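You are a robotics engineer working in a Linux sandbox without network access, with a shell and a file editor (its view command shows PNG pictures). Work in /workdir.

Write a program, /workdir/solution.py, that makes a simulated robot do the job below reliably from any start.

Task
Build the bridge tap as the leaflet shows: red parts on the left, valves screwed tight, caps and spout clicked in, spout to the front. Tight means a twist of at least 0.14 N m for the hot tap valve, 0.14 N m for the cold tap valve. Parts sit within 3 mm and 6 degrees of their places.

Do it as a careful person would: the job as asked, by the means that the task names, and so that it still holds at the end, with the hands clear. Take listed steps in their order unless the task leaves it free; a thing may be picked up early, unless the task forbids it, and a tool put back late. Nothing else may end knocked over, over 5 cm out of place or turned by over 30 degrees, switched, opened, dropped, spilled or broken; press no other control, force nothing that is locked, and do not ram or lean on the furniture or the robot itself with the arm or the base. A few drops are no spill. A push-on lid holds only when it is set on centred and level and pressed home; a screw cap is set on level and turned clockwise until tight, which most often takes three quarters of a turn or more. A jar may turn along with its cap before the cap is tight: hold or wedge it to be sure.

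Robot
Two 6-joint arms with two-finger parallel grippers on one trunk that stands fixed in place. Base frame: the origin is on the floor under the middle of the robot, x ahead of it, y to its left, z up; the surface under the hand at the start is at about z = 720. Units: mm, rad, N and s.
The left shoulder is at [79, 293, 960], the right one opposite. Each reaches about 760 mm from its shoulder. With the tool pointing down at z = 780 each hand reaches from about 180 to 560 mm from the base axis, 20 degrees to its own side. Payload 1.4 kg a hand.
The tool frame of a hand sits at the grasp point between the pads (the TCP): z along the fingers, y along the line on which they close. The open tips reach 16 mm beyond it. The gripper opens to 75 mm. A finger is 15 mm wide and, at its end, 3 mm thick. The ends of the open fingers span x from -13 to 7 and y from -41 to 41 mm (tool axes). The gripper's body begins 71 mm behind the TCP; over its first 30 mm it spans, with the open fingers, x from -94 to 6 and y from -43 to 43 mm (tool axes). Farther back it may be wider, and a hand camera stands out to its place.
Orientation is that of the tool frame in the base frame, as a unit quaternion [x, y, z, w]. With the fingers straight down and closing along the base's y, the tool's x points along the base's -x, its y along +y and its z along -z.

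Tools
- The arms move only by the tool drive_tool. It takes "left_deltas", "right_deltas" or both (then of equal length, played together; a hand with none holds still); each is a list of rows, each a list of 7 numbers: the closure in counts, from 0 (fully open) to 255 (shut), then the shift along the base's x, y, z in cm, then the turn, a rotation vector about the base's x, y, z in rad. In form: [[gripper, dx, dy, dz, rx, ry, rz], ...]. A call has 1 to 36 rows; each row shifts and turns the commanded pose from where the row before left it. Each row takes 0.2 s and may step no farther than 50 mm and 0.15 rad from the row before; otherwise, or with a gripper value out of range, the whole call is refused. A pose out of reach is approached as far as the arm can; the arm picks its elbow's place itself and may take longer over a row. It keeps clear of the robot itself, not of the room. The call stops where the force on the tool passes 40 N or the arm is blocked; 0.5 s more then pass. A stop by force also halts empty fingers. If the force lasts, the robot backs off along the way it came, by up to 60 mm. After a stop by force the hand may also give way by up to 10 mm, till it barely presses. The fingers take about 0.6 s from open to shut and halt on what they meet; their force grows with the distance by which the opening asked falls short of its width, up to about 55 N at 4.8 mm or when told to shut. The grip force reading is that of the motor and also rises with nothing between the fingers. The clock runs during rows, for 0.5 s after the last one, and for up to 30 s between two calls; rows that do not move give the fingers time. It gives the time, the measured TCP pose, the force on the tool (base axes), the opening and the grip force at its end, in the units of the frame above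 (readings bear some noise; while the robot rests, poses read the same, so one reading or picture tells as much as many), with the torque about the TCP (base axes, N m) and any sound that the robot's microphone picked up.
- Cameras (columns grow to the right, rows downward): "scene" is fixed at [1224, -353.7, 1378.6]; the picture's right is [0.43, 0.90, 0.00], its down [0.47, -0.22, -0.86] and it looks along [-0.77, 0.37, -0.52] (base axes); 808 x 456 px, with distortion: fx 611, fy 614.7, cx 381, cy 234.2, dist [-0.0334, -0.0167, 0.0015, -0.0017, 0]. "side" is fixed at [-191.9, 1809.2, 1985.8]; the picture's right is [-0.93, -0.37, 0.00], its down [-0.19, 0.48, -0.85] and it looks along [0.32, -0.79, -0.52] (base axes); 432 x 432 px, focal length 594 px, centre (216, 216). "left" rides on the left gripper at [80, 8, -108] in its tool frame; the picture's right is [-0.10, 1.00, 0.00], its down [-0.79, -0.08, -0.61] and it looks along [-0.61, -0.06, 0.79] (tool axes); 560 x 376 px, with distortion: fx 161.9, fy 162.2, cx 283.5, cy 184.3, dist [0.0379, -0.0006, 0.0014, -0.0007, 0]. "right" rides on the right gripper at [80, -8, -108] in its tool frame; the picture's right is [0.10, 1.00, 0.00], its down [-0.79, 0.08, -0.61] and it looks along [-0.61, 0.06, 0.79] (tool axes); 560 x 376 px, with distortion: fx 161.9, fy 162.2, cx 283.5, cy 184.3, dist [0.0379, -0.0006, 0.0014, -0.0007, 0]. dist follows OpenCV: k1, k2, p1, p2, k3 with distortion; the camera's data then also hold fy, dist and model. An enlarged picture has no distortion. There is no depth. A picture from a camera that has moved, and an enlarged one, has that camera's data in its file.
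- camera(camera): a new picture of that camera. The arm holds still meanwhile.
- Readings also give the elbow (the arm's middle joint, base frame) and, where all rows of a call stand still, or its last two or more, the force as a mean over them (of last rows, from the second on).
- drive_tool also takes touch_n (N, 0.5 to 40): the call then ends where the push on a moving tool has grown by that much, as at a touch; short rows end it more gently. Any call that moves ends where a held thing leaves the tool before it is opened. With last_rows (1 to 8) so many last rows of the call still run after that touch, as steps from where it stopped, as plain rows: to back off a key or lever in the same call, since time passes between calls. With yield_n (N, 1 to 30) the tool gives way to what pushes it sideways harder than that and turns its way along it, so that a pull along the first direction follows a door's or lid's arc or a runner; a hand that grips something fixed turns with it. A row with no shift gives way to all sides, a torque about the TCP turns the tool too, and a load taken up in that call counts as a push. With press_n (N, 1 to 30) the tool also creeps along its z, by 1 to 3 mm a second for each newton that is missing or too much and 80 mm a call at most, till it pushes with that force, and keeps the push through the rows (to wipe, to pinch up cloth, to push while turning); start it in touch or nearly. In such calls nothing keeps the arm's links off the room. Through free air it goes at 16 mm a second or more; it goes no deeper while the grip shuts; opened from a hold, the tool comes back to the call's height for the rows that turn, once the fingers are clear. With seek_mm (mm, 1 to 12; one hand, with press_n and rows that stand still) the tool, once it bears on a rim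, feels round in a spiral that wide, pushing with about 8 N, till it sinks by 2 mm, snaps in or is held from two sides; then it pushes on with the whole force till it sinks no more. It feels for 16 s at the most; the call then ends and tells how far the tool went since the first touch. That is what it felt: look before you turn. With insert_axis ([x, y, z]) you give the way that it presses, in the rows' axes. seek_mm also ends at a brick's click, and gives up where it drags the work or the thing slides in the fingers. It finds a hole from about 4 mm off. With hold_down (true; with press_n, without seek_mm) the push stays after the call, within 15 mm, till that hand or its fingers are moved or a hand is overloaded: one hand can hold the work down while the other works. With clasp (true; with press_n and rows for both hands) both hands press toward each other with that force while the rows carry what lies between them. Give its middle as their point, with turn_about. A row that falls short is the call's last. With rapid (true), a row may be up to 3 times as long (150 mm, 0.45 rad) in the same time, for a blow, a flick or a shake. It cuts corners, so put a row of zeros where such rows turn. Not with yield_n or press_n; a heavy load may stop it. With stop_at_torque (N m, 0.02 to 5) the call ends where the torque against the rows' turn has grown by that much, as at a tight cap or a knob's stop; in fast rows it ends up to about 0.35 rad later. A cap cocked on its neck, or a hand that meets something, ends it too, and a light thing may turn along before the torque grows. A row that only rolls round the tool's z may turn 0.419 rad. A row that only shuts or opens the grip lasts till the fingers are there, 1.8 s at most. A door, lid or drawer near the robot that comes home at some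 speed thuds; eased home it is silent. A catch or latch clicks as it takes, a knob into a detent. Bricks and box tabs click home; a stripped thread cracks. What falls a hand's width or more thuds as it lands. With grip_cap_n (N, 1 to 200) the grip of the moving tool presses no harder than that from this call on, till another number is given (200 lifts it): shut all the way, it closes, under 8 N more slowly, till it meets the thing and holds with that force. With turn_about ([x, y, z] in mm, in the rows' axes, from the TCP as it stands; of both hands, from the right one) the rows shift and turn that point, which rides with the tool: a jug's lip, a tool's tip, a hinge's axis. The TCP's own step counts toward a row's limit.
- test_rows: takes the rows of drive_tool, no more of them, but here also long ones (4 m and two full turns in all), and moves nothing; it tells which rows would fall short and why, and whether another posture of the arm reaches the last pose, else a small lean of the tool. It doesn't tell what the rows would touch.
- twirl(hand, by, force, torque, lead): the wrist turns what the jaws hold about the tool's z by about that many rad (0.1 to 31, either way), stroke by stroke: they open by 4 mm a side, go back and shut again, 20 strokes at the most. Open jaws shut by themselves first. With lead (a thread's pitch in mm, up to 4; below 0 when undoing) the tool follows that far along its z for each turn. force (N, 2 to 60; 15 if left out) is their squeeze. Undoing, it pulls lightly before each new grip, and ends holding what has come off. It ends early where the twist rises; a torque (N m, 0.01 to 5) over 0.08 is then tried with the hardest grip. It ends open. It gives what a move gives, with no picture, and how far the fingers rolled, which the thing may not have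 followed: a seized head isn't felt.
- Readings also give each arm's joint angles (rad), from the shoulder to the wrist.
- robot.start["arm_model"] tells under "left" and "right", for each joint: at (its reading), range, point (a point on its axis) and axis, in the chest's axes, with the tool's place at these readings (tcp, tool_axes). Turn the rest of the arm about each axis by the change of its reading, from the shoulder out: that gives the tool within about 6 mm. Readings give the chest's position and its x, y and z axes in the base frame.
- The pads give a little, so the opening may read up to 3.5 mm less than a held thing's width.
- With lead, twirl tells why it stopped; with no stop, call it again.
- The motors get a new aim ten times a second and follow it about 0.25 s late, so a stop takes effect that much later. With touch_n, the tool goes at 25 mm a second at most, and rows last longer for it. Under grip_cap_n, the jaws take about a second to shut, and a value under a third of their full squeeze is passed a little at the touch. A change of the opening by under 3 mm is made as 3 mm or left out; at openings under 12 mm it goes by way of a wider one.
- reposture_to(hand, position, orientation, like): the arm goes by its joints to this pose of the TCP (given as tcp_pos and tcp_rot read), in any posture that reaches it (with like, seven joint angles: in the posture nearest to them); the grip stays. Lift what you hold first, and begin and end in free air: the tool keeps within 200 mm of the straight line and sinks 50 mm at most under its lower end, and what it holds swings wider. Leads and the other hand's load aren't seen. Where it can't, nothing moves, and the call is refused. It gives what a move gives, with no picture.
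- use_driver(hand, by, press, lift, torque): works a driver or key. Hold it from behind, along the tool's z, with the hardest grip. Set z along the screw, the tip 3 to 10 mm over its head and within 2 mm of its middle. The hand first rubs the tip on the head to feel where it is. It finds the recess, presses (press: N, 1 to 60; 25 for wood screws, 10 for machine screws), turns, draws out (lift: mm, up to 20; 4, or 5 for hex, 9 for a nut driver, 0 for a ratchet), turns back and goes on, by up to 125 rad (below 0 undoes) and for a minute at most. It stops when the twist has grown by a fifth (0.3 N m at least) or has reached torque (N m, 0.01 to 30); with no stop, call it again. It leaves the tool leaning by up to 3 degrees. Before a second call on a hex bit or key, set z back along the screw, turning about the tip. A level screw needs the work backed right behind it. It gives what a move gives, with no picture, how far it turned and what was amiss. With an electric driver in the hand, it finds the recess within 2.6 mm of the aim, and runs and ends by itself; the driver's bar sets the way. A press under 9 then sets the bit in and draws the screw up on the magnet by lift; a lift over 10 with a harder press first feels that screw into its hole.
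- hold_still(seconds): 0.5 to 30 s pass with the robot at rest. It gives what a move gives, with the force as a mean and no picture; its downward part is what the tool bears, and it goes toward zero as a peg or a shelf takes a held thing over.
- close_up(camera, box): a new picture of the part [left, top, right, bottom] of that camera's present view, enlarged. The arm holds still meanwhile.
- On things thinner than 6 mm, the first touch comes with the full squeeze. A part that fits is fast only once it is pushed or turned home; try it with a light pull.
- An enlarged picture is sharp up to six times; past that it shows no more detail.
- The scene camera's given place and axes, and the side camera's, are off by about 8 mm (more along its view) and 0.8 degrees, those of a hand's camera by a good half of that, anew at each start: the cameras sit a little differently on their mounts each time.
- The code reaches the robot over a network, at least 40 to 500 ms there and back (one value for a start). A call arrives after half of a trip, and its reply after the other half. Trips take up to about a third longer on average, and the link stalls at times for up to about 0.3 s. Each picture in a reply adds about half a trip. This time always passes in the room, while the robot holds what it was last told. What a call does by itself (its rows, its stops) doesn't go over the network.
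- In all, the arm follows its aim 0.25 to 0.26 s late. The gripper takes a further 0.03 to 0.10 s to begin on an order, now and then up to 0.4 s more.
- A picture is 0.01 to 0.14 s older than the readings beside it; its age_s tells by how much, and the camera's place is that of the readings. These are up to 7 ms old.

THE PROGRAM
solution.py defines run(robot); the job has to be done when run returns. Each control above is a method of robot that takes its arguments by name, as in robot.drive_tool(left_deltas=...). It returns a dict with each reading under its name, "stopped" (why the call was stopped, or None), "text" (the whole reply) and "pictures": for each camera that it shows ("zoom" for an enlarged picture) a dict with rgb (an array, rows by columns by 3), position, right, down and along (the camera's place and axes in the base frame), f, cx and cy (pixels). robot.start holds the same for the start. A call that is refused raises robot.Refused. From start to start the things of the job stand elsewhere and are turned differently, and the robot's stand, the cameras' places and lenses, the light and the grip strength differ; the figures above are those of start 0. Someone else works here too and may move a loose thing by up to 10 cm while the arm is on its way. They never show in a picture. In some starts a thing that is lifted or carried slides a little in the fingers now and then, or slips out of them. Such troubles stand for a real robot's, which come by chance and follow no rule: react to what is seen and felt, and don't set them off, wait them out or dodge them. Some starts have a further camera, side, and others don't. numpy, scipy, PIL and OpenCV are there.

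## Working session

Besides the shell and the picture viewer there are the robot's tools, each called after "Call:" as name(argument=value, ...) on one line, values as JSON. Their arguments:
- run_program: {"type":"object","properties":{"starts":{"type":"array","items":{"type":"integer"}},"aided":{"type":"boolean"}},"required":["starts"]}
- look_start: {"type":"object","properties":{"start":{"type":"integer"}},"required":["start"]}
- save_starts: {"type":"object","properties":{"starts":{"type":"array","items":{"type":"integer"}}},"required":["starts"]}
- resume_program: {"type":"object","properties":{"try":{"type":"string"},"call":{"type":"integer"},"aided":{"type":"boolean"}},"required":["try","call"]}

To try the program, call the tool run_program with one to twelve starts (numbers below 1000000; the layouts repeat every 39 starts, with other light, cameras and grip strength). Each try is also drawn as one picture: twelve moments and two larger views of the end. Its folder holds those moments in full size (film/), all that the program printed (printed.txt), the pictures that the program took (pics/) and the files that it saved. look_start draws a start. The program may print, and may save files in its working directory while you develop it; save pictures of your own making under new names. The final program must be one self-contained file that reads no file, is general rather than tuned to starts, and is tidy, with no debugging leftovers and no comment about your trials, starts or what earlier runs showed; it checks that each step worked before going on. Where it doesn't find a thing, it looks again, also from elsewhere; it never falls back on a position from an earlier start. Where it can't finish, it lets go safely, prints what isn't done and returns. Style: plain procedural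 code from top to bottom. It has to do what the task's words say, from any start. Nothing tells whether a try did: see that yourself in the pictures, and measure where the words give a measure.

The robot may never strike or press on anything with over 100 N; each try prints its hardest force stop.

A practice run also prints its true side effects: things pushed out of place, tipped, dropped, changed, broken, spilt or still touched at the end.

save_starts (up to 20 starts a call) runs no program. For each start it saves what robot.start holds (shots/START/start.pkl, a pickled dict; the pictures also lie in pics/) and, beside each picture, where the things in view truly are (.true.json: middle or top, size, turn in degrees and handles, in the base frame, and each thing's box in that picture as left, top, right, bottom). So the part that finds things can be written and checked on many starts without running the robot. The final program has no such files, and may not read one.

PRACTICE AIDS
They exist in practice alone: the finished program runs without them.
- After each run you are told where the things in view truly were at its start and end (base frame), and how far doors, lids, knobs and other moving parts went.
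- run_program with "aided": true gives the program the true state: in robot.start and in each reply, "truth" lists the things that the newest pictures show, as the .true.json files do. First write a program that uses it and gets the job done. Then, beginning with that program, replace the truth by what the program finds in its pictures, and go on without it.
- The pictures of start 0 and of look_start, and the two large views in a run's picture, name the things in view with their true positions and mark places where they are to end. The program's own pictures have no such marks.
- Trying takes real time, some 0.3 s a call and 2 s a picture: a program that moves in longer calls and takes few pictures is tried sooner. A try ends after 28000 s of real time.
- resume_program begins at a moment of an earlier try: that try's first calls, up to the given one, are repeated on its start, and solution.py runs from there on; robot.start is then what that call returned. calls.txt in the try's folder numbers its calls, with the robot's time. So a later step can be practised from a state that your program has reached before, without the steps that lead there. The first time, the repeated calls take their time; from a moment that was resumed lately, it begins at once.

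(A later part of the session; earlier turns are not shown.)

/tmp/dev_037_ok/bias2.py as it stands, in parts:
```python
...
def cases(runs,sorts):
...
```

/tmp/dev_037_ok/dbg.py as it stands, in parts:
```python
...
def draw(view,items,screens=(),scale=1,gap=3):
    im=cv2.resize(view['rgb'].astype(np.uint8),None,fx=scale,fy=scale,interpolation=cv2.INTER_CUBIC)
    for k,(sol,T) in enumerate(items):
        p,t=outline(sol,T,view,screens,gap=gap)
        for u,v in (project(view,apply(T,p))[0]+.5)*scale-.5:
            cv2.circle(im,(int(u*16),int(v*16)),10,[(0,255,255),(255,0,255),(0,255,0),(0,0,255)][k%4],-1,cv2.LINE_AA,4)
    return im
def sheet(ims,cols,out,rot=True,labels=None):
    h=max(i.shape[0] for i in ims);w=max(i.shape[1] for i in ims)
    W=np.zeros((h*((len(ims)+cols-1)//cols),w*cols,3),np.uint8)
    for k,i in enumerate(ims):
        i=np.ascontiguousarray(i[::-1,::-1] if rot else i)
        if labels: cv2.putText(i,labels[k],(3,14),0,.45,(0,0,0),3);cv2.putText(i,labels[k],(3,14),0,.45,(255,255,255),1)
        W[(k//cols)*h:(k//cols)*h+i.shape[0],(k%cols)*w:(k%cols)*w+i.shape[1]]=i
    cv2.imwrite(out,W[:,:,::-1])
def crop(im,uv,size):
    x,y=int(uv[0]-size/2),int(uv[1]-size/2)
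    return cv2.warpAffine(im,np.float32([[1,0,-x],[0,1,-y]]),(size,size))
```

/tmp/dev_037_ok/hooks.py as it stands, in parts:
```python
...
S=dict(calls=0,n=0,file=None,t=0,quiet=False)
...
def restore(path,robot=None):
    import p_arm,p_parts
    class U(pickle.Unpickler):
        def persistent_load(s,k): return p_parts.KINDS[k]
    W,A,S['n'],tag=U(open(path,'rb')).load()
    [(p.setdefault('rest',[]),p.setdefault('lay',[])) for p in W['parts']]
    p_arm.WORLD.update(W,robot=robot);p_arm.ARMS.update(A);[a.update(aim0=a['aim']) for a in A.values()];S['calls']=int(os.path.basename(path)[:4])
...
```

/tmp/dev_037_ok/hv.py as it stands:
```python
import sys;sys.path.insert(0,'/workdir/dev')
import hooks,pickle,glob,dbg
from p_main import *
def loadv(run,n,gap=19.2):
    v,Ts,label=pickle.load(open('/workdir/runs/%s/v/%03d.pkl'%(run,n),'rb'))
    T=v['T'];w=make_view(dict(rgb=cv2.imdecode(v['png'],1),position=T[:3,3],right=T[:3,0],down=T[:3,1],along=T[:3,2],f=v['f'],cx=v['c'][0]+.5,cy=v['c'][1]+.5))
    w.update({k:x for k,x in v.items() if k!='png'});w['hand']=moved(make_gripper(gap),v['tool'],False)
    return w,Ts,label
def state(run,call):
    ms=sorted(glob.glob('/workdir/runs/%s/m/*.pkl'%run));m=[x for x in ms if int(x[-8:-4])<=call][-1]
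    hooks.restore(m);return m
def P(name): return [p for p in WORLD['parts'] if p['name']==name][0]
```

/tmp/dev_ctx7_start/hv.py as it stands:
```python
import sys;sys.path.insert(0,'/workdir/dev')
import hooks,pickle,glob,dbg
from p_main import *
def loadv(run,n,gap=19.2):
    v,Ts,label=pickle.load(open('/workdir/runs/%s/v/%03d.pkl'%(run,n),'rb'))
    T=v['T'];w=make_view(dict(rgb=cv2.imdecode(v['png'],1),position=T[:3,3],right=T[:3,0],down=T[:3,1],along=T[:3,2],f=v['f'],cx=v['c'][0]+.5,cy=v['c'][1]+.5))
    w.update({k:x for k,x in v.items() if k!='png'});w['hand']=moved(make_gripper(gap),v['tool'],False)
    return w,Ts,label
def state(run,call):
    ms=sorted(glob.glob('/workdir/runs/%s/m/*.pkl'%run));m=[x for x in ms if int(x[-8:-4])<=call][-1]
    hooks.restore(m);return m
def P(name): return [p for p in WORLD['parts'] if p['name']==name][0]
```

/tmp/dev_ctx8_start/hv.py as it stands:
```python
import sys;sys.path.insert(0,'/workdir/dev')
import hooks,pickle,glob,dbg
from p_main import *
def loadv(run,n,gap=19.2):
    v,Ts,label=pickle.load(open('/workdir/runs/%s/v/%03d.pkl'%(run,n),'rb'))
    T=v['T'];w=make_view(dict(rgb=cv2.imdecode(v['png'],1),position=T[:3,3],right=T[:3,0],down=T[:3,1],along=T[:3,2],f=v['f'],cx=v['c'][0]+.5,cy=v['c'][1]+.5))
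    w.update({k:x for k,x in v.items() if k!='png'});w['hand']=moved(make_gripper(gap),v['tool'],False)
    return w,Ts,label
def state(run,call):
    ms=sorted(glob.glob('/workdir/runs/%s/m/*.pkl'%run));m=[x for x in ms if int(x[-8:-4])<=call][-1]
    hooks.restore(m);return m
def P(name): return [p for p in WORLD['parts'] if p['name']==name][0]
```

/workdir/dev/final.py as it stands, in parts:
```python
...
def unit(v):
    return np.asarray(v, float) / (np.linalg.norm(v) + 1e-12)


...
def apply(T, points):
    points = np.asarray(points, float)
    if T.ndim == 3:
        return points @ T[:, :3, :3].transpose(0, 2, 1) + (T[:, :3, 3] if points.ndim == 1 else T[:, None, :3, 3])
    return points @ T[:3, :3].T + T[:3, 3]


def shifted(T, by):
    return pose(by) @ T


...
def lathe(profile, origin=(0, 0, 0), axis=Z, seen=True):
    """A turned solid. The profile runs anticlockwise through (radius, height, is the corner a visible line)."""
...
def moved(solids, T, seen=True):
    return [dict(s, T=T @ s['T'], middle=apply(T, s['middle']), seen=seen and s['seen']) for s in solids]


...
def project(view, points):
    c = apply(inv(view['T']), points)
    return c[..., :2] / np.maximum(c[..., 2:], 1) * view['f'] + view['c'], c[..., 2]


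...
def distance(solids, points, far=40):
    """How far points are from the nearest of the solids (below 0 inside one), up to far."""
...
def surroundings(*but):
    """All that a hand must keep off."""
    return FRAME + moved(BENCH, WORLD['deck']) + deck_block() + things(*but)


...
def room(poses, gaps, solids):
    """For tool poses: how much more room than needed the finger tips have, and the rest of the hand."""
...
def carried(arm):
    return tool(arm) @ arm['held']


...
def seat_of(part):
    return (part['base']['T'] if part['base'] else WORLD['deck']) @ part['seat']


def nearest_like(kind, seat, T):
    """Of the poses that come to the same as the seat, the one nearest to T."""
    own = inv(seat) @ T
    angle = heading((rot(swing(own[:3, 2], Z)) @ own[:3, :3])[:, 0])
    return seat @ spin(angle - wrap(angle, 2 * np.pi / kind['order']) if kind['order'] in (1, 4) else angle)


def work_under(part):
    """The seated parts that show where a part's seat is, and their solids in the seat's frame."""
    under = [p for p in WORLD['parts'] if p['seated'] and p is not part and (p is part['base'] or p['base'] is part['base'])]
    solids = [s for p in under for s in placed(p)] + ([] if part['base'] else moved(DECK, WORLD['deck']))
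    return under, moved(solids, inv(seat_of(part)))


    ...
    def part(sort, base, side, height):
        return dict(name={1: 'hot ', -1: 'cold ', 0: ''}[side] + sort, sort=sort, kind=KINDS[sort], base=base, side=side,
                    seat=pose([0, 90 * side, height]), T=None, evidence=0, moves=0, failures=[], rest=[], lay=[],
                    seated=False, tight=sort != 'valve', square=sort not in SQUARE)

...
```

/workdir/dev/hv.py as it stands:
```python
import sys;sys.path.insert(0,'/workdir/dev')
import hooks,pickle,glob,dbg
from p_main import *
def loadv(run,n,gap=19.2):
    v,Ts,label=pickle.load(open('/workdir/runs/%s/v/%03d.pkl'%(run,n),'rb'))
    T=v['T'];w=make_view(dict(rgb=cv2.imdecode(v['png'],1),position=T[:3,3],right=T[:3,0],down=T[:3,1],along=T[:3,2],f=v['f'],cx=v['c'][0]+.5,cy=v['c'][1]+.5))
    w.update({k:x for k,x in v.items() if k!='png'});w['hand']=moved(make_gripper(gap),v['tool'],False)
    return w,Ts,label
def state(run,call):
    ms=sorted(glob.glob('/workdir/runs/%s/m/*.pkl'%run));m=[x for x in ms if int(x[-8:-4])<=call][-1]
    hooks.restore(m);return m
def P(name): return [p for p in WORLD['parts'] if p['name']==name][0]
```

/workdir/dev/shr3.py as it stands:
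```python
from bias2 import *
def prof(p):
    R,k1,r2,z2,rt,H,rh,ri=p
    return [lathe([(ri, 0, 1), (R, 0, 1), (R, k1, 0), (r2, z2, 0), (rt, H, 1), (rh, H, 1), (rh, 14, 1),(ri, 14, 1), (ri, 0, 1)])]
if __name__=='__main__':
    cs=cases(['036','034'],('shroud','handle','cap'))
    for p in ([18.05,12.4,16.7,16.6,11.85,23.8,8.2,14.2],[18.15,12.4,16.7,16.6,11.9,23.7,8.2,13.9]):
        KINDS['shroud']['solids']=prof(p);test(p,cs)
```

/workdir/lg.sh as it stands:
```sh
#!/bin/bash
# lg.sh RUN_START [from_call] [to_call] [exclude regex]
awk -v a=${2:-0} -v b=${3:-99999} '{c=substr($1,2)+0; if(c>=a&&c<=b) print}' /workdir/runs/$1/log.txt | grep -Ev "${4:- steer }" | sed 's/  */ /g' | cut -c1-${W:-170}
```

```bash
cd /workdir; cat > /tmp/cp.py <<'E'
from hv import *
hooks.S['quiet']=True
ims=[]
for run,call,ns in (('037_start37',567,(187,190,200)),('037_start4',513,(181,185,186))):
    state(run,call);part=P('hot cap');arm=[a for a in ARMS.values() if a['part'] is part][0];kind=part['kind']
    for n in ns:
        v,(S,C),lab=loadv(run,n,arm['gap']);print(lab)
        sight=unit(C[:3,3]-v['T'][:3,3]);work=moved(work_under(part)[1],S);out=[]
        for d in (-4,-2,0,2,4,6,8):
            T,sh,_=fit(kind['solids'],shifted(C,d*sight),[v],[.7,.7,.7,.02,.02,.02],None,v['hand']+work,6)
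            out.append('%d:%.1f %.2f'%(d,(T-C)[:3,3]@sight,sh))
        print('  ',out)
        uv=project(v,apply(C,[0,0,3]))[0]
        a=dbg.crop(dbg.draw(v,[(kind['solids'],C)],v['hand']+work,scale=2,gap=4),uv*2,520);ims.append(a)
dbg.sheet(ims,3,'/tmp/m.png')
E
./py /tmp/cp.py; W=150 ./lg.sh 037_start37 543 562 "steer|travel|line up" | cut -c1-130
```

```text
seat 0.43 [1.6 1.  2.3] held 0.43 [11.1  0.6 15.1] at [-3.8 -1.6 19.6]
   ['-4:-3.2 0.42', '-2:-1.6 0.41', '0:-0.5 0.41', '2:0.6 0.42', '4:4.4 0.40', '6:6.0 0.40', '8:7.1 0.41']
seat 0.43 [-0.3  0.1 -0.3] held 0.42 [11.9  0.6 14.1] at [ 0.5  0.4 12.7]
   ['-4:-2.4 0.38', '-2:-1.1 0.42', '0:0.0 0.42', '2:1.1 0.42', '4:2.1 0.40', '6:6.5 0.39', '8:7.7 0.40']
seat 0.43 [-0.7  0.6 -3. ] held 0.41 [12.4  0.6 13.3] at [-1.1 -0.   9.1]
   ['-4:-3.3 0.33', '-2:-1.0 0.39', '0:-0.1 0.40', '2:1.0 0.41', '4:3.1 0.36', '6:7.2 0.41', '8:8.3 0.43']
seat 0.46 [-0.6  0.4 -1.1] held 0.60 [ 8.3  0.2 17. ] at [ 0.9 -0.7  6.7]
   ['-4:-3.1 0.56', '-2:-1.2 0.58', '0:-0.0 0.59', '2:0.6 0.61', '4:2.7 0.57', '6:4.3 0.54', '8:7.5 0.46']
seat 0.49 [-0.5  0.8 -1.1] held 0.57 [ 9.3  0.6 15.2] at [ 0.9 -0.4 15.1]
   ['-4:-2.0 0.52', '-2:-1.1 0.55', '0:-0.4 0.57', '2:1.3 0.56', '4:2.9 0.53', '6:4.6 0.49', '8:6.6 0.49']
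seat 0.48 [ 0.8 -0.8 -1. ] held 0.54 [ 9.9  0.9 14.3] at [-1.   0.5  9.1]
   ['-4:-2.6 0.49', '-2:-1.5 0.50', '0:-0.3 0.54', '2:0.7 0.55', '4:3.5 0.53', '6:4.4 0.53', '8:7.0 0.49']
[543 1095] #184 seated 0.47 0.48 off [2.3 2.4 1.2] h 0.1 yaw 89.7
[543 1095] MARK hot cap cpu 106
[543 1095] PLAN hot cap -0.10 right None 0 [1, 12] -0.04 -0.06 0 0
[545 1102] #185 hot cap 0.64 [0.38 1.32 2.82]
[545 1102] paint hot cap 11.00 60
[547 1104] #186 hot cap 0.56 [-0.2 -0.01 -0.43]
[547 1104] paint hot cap 6.00 53
[553 1113] gripped hot cap 21.00 22
[557 1125] #187 seat 0.43 [1.6 1. 2.3] held 0.43 [11.1 0.6 15.1] at [-3.8 -1.6 19.6]
[561 1130] #188 seat 0.45 [ 0.2 -1.4 -0.7] held 0.41 [11. -0.4 15.2] at [ 1. 1.1 18.2]
```

View /tmp/m.png

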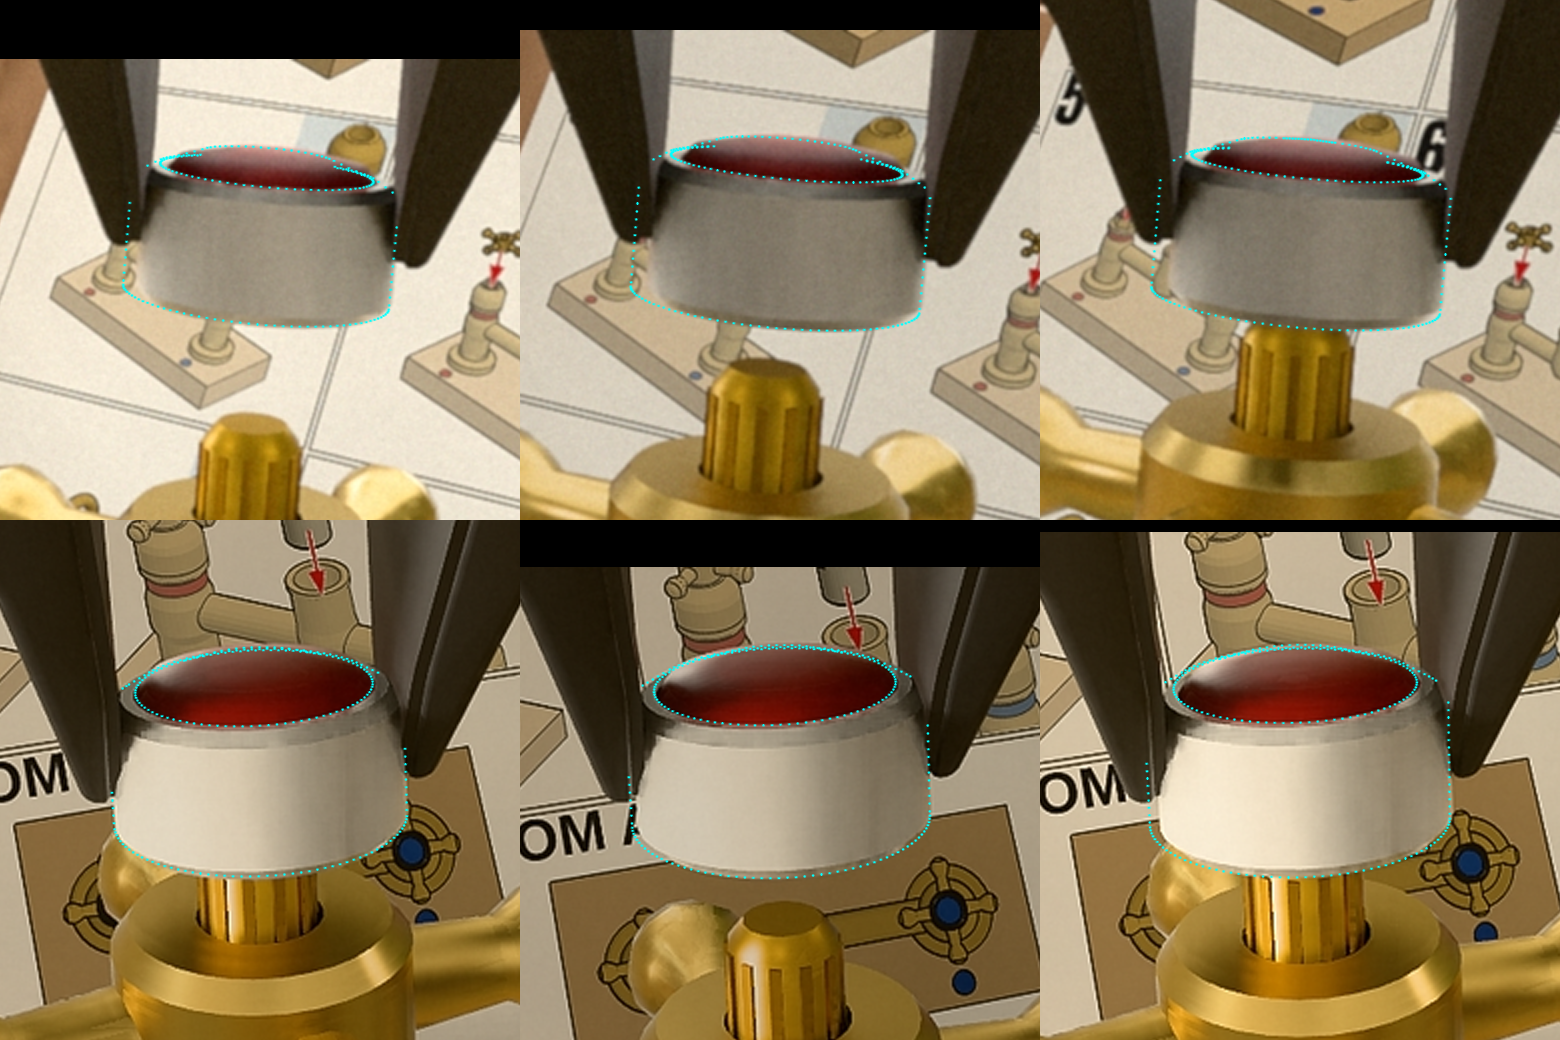

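```bash
cd /workdir; cat > /tmp/capfit2.py <<'E'
from bias2 import *
V=[];nom=[]
for run,call,name,first,last in cases(['037','036'],('cap',)):
    state(run,call);part=P(name);arm=[a for a in ARMS.values() if a['part'] is part][0]
    work=work_under(part)[1]
    v,(S,C),lab=loadv(run,last,arm['gap']);eye=v['T'][:3,3];s=unit(C[:3,3]-eye);a=unit(s*[1,1,0])
    d=((S-C)[:3,3]@a)/(s@a);H=inv(v['tool'])@shifted(C,d*s);sl=v['tool'][:3,:3].T@s
    L=open('runs/%s/log.txt'%run).read().split('\n')
    g=max(i for i,l in enumerate(L) if 'gripped '+name in l and int(l[1:].split()[0])<=call)
    k=int(re.search(r'\[\d, (\d+)\]',[l for l in L[:g] if 'PLAN' in l][-1]).group(1));N=inv(part['kind']['holds'][k])
    nom.append((H-N)[:3,3]@sl)
    ns=[int(m.group(1)) for l in L[g:] for m in [re.search(r'#(\d+) seat ',l)] if m and int(m.group(1))<=first]
    for n in ns[:4]:
        w,(S1,C1),_=loadv(run,n,arm['gap']);V.append((w,C1,w['tool']@H,moved(work,S1)))
print(len(V),'truth minus nominal',np.mean(nom),np.std(nom),np.round(nom,1))
M=dict(now=CAP,
 fit=[(0,-.75,0),(10.3,-.75,1),(11,.1,1),(11,9,0),(8.9,10.2,0),(8.85,10.21,1),(5.5,11.6,0),(0,12.4,0)],
 top=[(0,-.75,0),(10.3,-.75,1),(11,.1,1),(11,9,1),(9.7,10.2,0),(8.85,10.21,1),(5.5,11.6,0),(0,12.4,0)],
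 top2=[(0,-.75,0),(10.3,-.75,0),(11,.1,0),(11,9,1),(9.7,10.2,0),(8.85,10.21,1),(5.5,11.6,0),(0,12.4,0)],
 top3=[(0,-.75,0),(10.3,-.75,1),(11,.1,1),(11,8.6,1),(9.9,10.2,1),(8.85,10.21,1),(5.5,11.6,0),(0,12.4,0)])
def ev(a):
    m,i=a;v,C,H,work=V[i];s=[lathe(M[m])];sight=unit(C[:3,3]-v['T'][:3,3]);T=shifted(C,((H-C)[:3,3]@sight)*sight)
    for _ in range(3): T,sh,_=fit(s,T,[v],[1.5,1.5,1.5,.015,.02,.015],None,v['hand']+work,12)
    return (T-H)[:3,3]@sight,sh*100,(C-H)[:3,3]@sight
with Pool(2) as p:
    for m in M:
        o=np.array(p.map(ev,[(m,i) for i in range(len(V))]));print(m,o.mean(0),o.std(0),np.percentile(np.abs(o[:,0]-np.median(o[:,0])),[50,90,98]),flush=True)
E
time timeout 570 ./py /tmp/capfit2.py
```

```text
149 truth minus nominal -0.707330764155352 1.074159695063979 [-1.1 -2.1 -1.  -1.7 -1.3 -2.7 -1.1 -1.6 -0.6  0.9 -2.8 -1.8 -2.1 -1.9 -2.2 -1.9  0.4 -0.8 -0.2 -1.  -0.4  1.7  0.6 -0.5 -1.9 -0.2 -1.  -1.2  0.4 -0.5 -0.5 -0.6 -0.1 -0.9 -0.8  1.4 -0.5  0.8 -0.6
 -0.2  0.9  0.8]
now [-0.4 59.5  0.7] [1.9 8.1 1.7] [0.8 2.6 7.3]
fit [ 0.4 57.9  0.7] [1.  7.6 1.7] [0.7 1.5 2.1]
top [ 0.3 51.6  0.7] [0.8 4.8 1.7] [0.6 1.4 2. ]
top2 [ 0.4 52.2  0.7] [0.9 5.3 1.7] [0.7 1.3 1.9]
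top3 [ 0.7 45.8  0.7] [0.9 5.2 1.7] [0.6 1.4 2.1]
real	0m16.614s
user	0m26.861s
sys	0m0.367s
```

```bash
cd /workdir; python3 - <<'E'
s=open('/tmp/capfit2.py').read()
s=s[:s.index('M=dict(')]+'''
def prof(p):
    z0,rb,cb,R,ht,r3,h3,rd,hd=p
    return [(0,z0,0),(rb,z0,1),(R,z0+cb,1),(R,ht,1),(r3,h3,0),(rd,h3+.01,1),(.62*rd,h3+.65*hd,0),(0,h3+hd,0)]
def ev(a):
    m,i=a;v,C,H,work=V[i];s=[lathe(prof(m))];sight=unit(C[:3,3]-v['T'][:3,3]);T=shifted(C,((H-C)[:3,3]@sight+(-1)**i*1.5)*sight)
    for _ in range(2): T,sh,_=fit(s,T,[v],[1.5,1.5,1.5,.015,.02,.015],None,v['hand']+work,12)
    return (T-H)[:3,3]@sight,sh*100,(T-C)[2,3]
pool=Pool(2)
def score(p,show=0):
    o=np.array(pool.map(ev,[(p,i) for i in range(len(V))]))
    if show: print(np.round(p,2).tolist(),o.mean(0).round(2).tolist(),o.std(0).round(2).tolist(),flush=True)
    return o[:,1].mean()-12*np.sqrt((o[:,0]**2).mean())
p=np.array([-.75,10.3,.85,11,9,9.7,10.2,8.85,2.2]);best=score(p,1)
for it in range(3):
    for i,d in enumerate([.15,.2,.15,.06,.2,.2,.15,.1,.2]):
        for sg in(-1,1):
            while True:
                q=p.copy();q[i]+=sg*d;s=score(q)
                if s>best+.1: p,best=q,s
                else: break
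    score(p,1)
'''
open('/tmp/capfit3.py','w').write(s)
E
time timeout 570 ./py /tmp/capfit3.py | tail -4; cat dev/p_find.py
```

```text
[-0.75, 10.3, 0.85, 11.0, 9.0, 9.7, 10.2, 8.85, 2.2] [0.29, 51.61, -0.15] [0.86, 4.7, 0.43]
[-0.75, 10.3, 0.85, 10.94, 9.0, 9.3, 10.2, 8.85, 2.2] [-0.15, 52.26, 0.06] [0.86, 4.76, 0.38]
[-0.75, 10.3, 0.85, 11.0, 9.0, 9.3, 10.2, 8.85, 2.2] [0.13, 52.06, -0.04] [0.82, 4.85, 0.4]
[-0.75, 10.3, 0.85, 11.0, 9.0, 9.3, 10.2, 8.85, 2.2] [0.13, 52.06, -0.04] [0.82, 4.85, 0.4]
from p_work import *

# ---------------------------------------------------------------- finding the loose parts

BLOCK = BOARD + 22  # the top of the block in which the valves stand
CELL = 2.0  # mm, of the plans drawn from pictures
LIKELY, SURE = 25, 55  # weights of evidence

# The ways in which a part can lie: its lean in degrees, and how many headings are worth trying.
LIES = dict(flange=[(0, 1), (180, 1)], shroud=[(0, 1), (180, 1), (100, 10)], handle=[(0, 6)], valve=[(0, 3), (90, 16)],
            cap=[(0, 1), (180, 1), (90, 8)], bush=[(0, 1), (180, 1), (83, 12)])
LARGE_LIES = dict(body=[(0 * X, BOARD - 7), (np.pi / 2 * Y, TABLE + 5)],
                  spout=[(side * np.pi / 2 * X, BOARD + 3) for side in (1, -1)])


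def red_end(view, T, screens):
    """Above 0 where the body's left pillar has the red band: the farther from 0, the surer."""
    ring = np.array([(np.cos(a), np.sin(a), 0) for a in np.arange(24) * np.pi / 12])
    total = 0
    for side in (1, -1):
        band, below = (apply(T, r * ring + [0, 90 * side, z]) for r, z in ((16.3, 58.5), (17.8, 44)))
        shown = in_view(view, band, 2) & ~hidden(moved(KINDS['body']['solids'], T) + screens, band, view['T'][:3, 3])
        green = sample(tints(view), project(view, np.array([below, band]))[0])[..., 3]
        total += side * (green[0] - green[1])[shown].sum()
    return total


def over_board(points):
    """How far inside the board's edge points are (below 0: outside), across and along it."""
    return BOARD_HALF - np.abs(apply(inv(WORLD['deck']), points)[..., :2] - BOARD_MIDDLE)


def at_height(view, point, height):
    """Where the line of sight to a point meets a height over the deck's top."""
    eye = view['T'][:3, 3]
    return eye + (point - eye) * (WORLD['deck'][2, 3] + height - eye[2]) / (point[..., 2:] - eye[2])


def rested(view, kind, R, point, floor):
    """The pose of a part that rests on a floor, turned by R, with its middle on the line of sight to a point."""
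    height = floor - ((kind['skin'] - kind['middle']) @ R[2]).min()
    return pose(at_height(view, point, height) - R @ kind['middle'], R)


def plan_grid(middle, half, cell):
    x, y = np.meshgrid(*(np.arange(m - h, m + h, cell) for m, h in zip(middle, half)), indexing='ij')
    return np.stack([x, y, np.full(x.shape, WORLD['deck'][2, 3] + BOARD + 3)], -1)


def find_spots(view, known, middle, half):
    """Points of a zone where the picture has edges in all directions that no known thing explains, strongest first."""
    points = plan_grid(middle, half, CELL)
    uv = project(view, points)[0]
    yellow, red, _, green = cv2.split(sample(tints(view), uv))
    tone = sample(np.log(cv2.GaussianBlur(view['rgb'], (0, 0), 1) + 25).mean(2), uv)
    free = in_view(view, points, 3) & ~hidden(known, points.reshape(-1, 3), view['T'][:3, 3]).reshape(tone.shape)
    free &= ~((green > -.07) & (yellow > .2) & (tone < cv2.blur(tone, (15, 15)) - .1))
    free = cv2.erode(free.astype(np.uint8), np.ones((5, 5)))
    plan = cv2.merge([tone, 1.5 * yellow, np.maximum(red, 0)])
    dx, dy = cv2.Sobel(plan, -1, 1, 0, scale=.125), cv2.Sobel(plan, -1, 0, 1, scale=.125)
    weight = free / ((dx * dx + dy * dy).sum(2) + .08 ** 2)
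    xx, yy, xy = (cv2.GaussianBlur((a * b).sum(2) * weight, (0, 0), 7 / CELL) for a, b in ((dx, dx), (dy, dy), (dx, dy)))
    busy = cv2.GaussianBlur((xx + yy) / 2 - np.hypot((xx - yy) / 2, xy), (0, 0), 6 / CELL)
    peaks = (busy >= cv2.dilate(busy, np.ones((15, 15)))) & (busy > .06)
    return list(points[peaks][np.argsort(-busy[peaks])])


def guesses(view, sort, spot):
    """The ways in which a part of this sort could rest at a spot: its turn, and the height of its floor."""
    D, edge = WORLD['deck'], over_board(spot).argmin()
    inside, out = over_board(spot)[edge], D[:3, edge] * np.sign((apply(inv(D), spot)[:2] - BOARD_MIDDLE)[edge])
    on_deck = (np.abs(apply(inv(D), at_height(view, spot, 8))[:2]) < [60, 145]).all()
    floors = [BOARD] * int(inside > -25) + [TABLE] * int(inside < 15) + [0] * int(on_deck)
    for degrees, count in LIES[sort]:
        period = 2 * np.pi / (KINDS[sort]['order'] or 1 if degrees == 0 else 1)
        for yaw in np.arange(count) * period / count:
            R = rot(Z * yaw) @ rot(X * np.radians(degrees))
            for floor in floors + [BLOCK - 20] * (sort == 'valve' and degrees == 0):
                yield R, floor
            for tilt in (.4, .63) if -45 < inside < 20 and degrees % 180 == 0 and sort != 'valve' else ():
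                yield rot(np.cross(Z, out) * tilt) @ R, TABLE


def block_under(T):
    return moved([box(-21, 21, -32, 32, -22, -.5, False)], pose(T[:3, 3], WORLD['deck'][:3, :3]))


def judge(view, sort, T, screens):
    """Fits a part that is about at pose T. Gives the weight of evidence, its kind, pose and colour (above 0: red)."""
    kind, large = KINDS[sort], sort not in LIES
    tilt = .1 if large or not is_level(T) else .01
    doubt = [6, 6, 6 if large else 2, tilt, tilt, .15]
    T, share, _ = fit(kind['solids'], T, [view], doubt, kind['middle'], screens, 14 if large else 7)
    spacing = np.linalg.norm(apply(T, kind['middle']) - view['T'][:3, 3]) / view['f'] * 6
    evidence = spacing * len(outline(kind['solids'], T, view, screens)[0]) * (share - .33)
    yellow, paint = colours(view, kind, T, screens)
    brass = (yellow[paint == 0] > .3).sum() / ((paint == 0).sum() + 1)
    evidence -= 150 * max(0, brass - .25 if sort in ('bush', 'cap') else .45 - brass)
    if sort == 'valve' or sort == 'cap' and T[2, 2] > .5:
        evidence += 30 if abs(paint.sum()) > .04 * len(paint) + 1 else -100
    if sort != 'valve' and not large and over_board(at_height(view, apply(T, kind['middle']), BOARD))[0] < -5 < (T - WORLD['deck'])[0, 3]:
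        evidence -= 100
    return evidence / 3 if large else evidence - 25 * (T[2, 2] < .5), sort, T, paint.sum()


def identify(view, spot, known):
    """The small part that best explains what the picture shows at a spot."""
    found = [(-99,)]
    for sort in LIES:
        kind, starts = KINDS[sort], []
        for R, floor in guesses(view, sort, spot):
            T = rested(view, kind, R, spot, floor)
            screens = known + block_under(T) * (floor == BLOCK - 20)
            for score, T in slide(kind['solids'], T, view, 20, kind['middle'], screens):
                starts.append((score, rested(view, kind, R, apply(T, kind['middle']), floor), floor))
        for _, T, floor in sorted(starts, key=lambda s: -s[0])[:4]:
            found.append(judge(view, sort, T, known + block_under(T) * (floor == BLOCK - 20)))
    return max(found, key=lambda f: f[0])


def guess_large(view, sort, known, middle, half):
    """The poses at which the body or the spout would best cover the brass in a zone of the picture."""
    kind = KINDS[sort]
    brass = cv2.GaussianBlur(np.clip((tints(view)[..., 0] - .27) / .3, 0, 1), (0, 0), 2)
    points = kind['skin'][::len(kind['skin']) // 70] - kind['middle']
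    anchor = points[np.linalg.norm(points, axis=1).argmin()]
    grid = plan_grid(middle, half, 7).reshape(-1, 3)
    grid = grid[(sample(brass, project(view, grid[None])[0])[0] > .25) & ~hidden(known, grid, view['T'][:3, 3])]
    found = []
    for lie, floor in LARGE_LIES[sort] if len(grid) else ():
        for yaw in np.arange(0, 2 * np.pi, .13):
            R = rot(Z * yaw) @ rot(lie)
            height = floor + (anchor - kind['skin'] + kind['middle']).dot(R[2]).max()
            middles = at_height(view, grid, height) - R @ anchor
            score = sample(brass, project(view, middles[:, None] + points @ R.T)[0]).mean(1)
            found.append((score.max(), pose(middles[score.argmax()] - R @ kind['middle'], R)))
    return [T for score, T in sorted(found, key=lambda f: -f[0])[:6] if score > .3]


def find_large(view, sort, known, middle, half):
    kind, found = KINDS[sort], [(-99,)]
    for T in guess_large(view, sort, known, middle, half):
        found += [judge(view, sort, S, known) for _, S in slide(kind['solids'], T, view, 9, kind['middle'], known)]
    return max(found, key=lambda f: f[0])


def middle_of(part):
    return apply(part['T'], part['kind']['middle'])


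def loose_parts():
    return [p for p in WORLD['parts'] if not p['seated'] and all(p is not arm['part'] for arm in ARMS.values())]


def note(evidence, sort, T, paint):
    """Enters a find in the list of parts, in place of a weaker one if need be."""
    kind = KINDS[sort]
    T = levelled(T, kind['middle']) if is_level(T) else T
    rivals = [p for p in loose_parts() if p['T'] is not None and (
        distance(moved(kind['solids'], T), apply(p['T'], p['kind']['skin'])) < -1).mean() > .1
        or p['T'] is not None and np.linalg.norm(middle_of(p) - apply(T, kind['middle'])) < 15]
    slots = [p for p in loose_parts() if p['sort'] == sort and (sort not in ('cap', 'valve') or p['side'] * paint >= 0)]
    if not slots or any(p['evidence'] > evidence for p in rivals):
        return
    for p in rivals:
        p['T'] = None
    part = min(slots, key=lambda p: -1 if p['T'] is None else p['evidence'])
    if part['T'] is None or part['evidence'] < evidence:
        part.update(T=T, evidence=evidence)
        height = middle_of(part)[2] - WORLD['deck'][2, 3]
        if sort == 'valve' and is_level(T) and abs(height - BLOCK - 14) < 5 or sort == 'spout' and height > BOARD + 15:
            part['rest'] = block_under(T) if sort == 'valve' else rests_under(T)


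def rests_under(T):
    low, high = sorted(-np.sign(T[2, 1]) * np.array([10, 24]))
    return moved([box(-16, 16, low, high, 50, 60, False), box(-145, 20, low, high, 138, 148, False)], T)


def is_sure(part):
    return part['T'] is not None and part['evidence'] > SURE


def known_things():
    return things(*[p for p in loose_parts() if not is_sure(p)])


def red_ends(arm, T):
    """Looks closely at both pillars of the body. Gives how surely the red one is on its left, and its bettered pose."""
    kind = KINDS['body']
    views = [look(arm, apply(T, [(0, y, 0), (0, y, 70)]), 20) for y in (-90, 90)]
    T = fit(kind['solids'], T, views, [3, 3, 3, .03, .03, .03], kind['middle'], views[0]['hand'], 10)[0]
    red = sum(red_end(view, T, view['hand']) for view in views)
    [show(view, [(kind['solids'], T)], 'ends %.1f' % red) for view in views]  # dev
    return red, T


def scan(arm, middle, half, on_deck):
    """Finds the parts in a zone that the hand's camera overlooks."""
    view = look(arm, plan_grid(middle, half, 20).reshape(-1, 3), 10)
    hands = view['hand'] + hand_solids(partner(arm))
    show(view, [(known_things(), np.eye(4))], 'scan %s' % np.round(middle))  # dev
    for part in loose_parts():
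        if part['sort'] in LARGE_LIES and not is_sure(part):
            find = find_large(view, part['sort'], hands + deck_block()[:1] + known_things(), middle, half)
            if find[0] > LIKELY:
                show(view, [(part['kind']['solids'], find[2])], 'find %s %.0f %s' % (find[1], find[0], find[2][:3, 3].round()))  # dev
                if part['sort'] == 'body':
                    red, T = red_ends(arm, find[2])
                    find = min(find[0], LIKELY + 15 * abs(red)), 'body', T @ spin(np.pi * (red < 0)), 0
                note(*find)
    close = None
    for spot in find_spots(view, hands + known_things() + ([] if on_deck else deck_block()), middle, half)[:14]:
        around = spot + 36 * np.r_[np.eye(3), -np.eye(3)[:2]]
        wanted = any(p['sort'] in LIES and not is_sure(p) for p in loose_parts())
        if wanted and not hidden(known_things(), spot[None], view['T'][:3, 3]):
            if close is None or not in_view(close, around).all():
                close = look(arm, around)
            find = identify(close, spot, hands + known_things())
            show(close, [(KINDS[find[1]]['solids'], find[2])] if len(find) > 1 else [], 'spot %s: %s' % (spot[:2].round(), len(find) > 1 and '%s %.0f T%.0f %s' % (find[1], find[0], np.degrees(lean(find[2])), find[2][:3, 3].round())))  # dev
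            if find[0] > LIKELY:
                note(*find)


def overlook(arm, points, over):
    """The tool pose, near the point over or short of it, from which most of the points show, and from nearest."""
    gripper = make_gripper(75)
    places = over + np.array(list(itertools.product(np.arange(-360, 41, 30), (-50, 0, 50), (0, 50))))
    poses = np.array([tool_pose(p, share * heading(p - arm['hub']), pitch) for share in (.3, .8)
                      for pitch in np.arange(7) * .17 for p in places if p[0] > 230])
    scores = comfort(joints(arm, poses))
    usable = np.flatnonzero(scores > -15)
    for k in usable[np.minimum(*room(poses[usable], np.full(len(usable), 75), surroundings())) > 12]:
        own = apply(inv(poses[k]), points)
        shown = (np.abs(pixels(arm, arm['lens'], own) / arm['size'] - .5) < .48).all(1)
        shown &= ~hidden(gripper, own, arm['lens'][:3, 3])
        scores[k] += 100 + 100 * shown.mean() - np.linalg.norm(own - arm['lens'][:3, 3], axis=1).mean() / 12
    log('overlook', arm['hand'], over, poses[scores.argmax()][:3, 3], np.arccos(-poses[scores.argmax()][2, 2]), scores.max())  # dev
    return poses[scores.argmax()] if scores.max() > 0 else None


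def survey(wanted, near, thorough=False):
    """Looks over the bench zone by zone, from y = near on, till the wanted parts are surely found."""
    x, y, z = WORLD['deck'][:3, 3]
    zones = [(ahead, side, (150, 160), 0) for side in (-370, -120, 120, 370) for ahead in (-240, 0)]
    if thorough:
        zones = [(ahead, side, (120, 160), aside) for side in (-400, -130, 130, 400) for aside in (-110, 110)
                 for ahead in (-340, -150, 30)]
    zones.sort(key=lambda zone: (zone[1] * (near - y) <= 0, abs(y + zone[1] - near)))
    for ahead, side, half, aside in zones:
        if not all(is_sure(part) for part in wanted):
            hand, middle = 'left' if side > 0 else 'right', [x + ahead, y + side]
            goal = overlook(ARMS[hand], plan_grid(middle, half, 40).reshape(-1, 3) + 20, [x + ahead, y + side + aside, z + 200])
            if goal is not None:
                arm = take_turn(hand)
                arm['grip'] = 0
                travel(arm, goal)
                scan(arm, middle, half, thorough)
    log('SURVEY', *['%s%s' % (p['name'], '?' if p['T'] is None else '%d:%d,%d,%d,T%d' % (p['evidence'], *middle_of(p), np.degrees(lean(p['T'])))) for p in loose_parts()])  # dev
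    return all(is_sure(part) for part in wanted)
real	1m45.508s
user	3m19.357s
sys	0m0.559s
```

```bash
cd /workdir; cat > /tmp/rm.py <<'E'
from hv import *
import re,collections
hooks.S['quiet']=True
R=collections.defaultdict(list);B=collections.defaultdict(list)
for run in sorted(glob.glob('runs/03[67]_start*')):
    for m in sorted(glob.glob(run+'/m/*.pkl')):
        hooks.restore(m)
        for arm in ARMS.values():
            part=arm['part']
            if part:
                kind=part['kind'];G=nearest_like(kind,seat_of(part),carried(arm))@inv(arm['held']);sol=surroundings(part)
                R[part['sort']].append(room(G[None],np.array([arm['gap']]),sol)[1][0])
                eye=apply(shifted(G,(kind['entry']+6)*Z),arm['lens'][:3,3]);mouth=apply(seat_of(part),kind['entry']*Z+kind['tip'])
                B[part['sort']].append(distance(sol,eye+np.linspace(0,.7,15)[:,None]*(mouth-eye),20).min())
for k in R: print(k,len(R[k]),np.sort(R[k])[:8].round(1),np.sort(B[k])[:8].round(1))
E
./py /tmp/rm.py
```

```text
flange 48 [11.8 13.  13.1 13.1 13.3 13.3 13.5 13.5] [20. 20. 20. 20. 20. 20. 20. 20.]
body 24 [14. 14. 14. 14. 14. 14. 14. 14.] [20. 20. 20. 20. 20. 20. 20. 20.]
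valve 47 [14. 14. 14. 14. 14. 14. 14. 14.] [20. 20. 20. 20. 20. 20. 20. 20.]
shroud 48 [7.4 7.9 8.3 8.4 8.4 8.4 8.7 8.8] [13.4 20.  20.  20.  20.  20.  20.  20. ]
handle 53 [13.  13.3 13.3 13.5 13.6 13.9 13.9 13.9] [20. 20. 20. 20. 20. 20. 20. 20.]
cap 55 [14. 14. 14. 14. 14. 14. 14. 14.] [20. 20. 20. 20. 20. 20. 20. 20.]
bush 23 [14. 14. 14. 14. 14. 14. 14. 14.] [20. 20. 20. 20. 20. 20. 20. 20.]
spout 24 [ 0.8  5.7  6.   7.6  7.6  9.3 11.5 13.4] [-3.7 -1.7  1.1  1.3  2.4  2.8  4.9  6. ]
```

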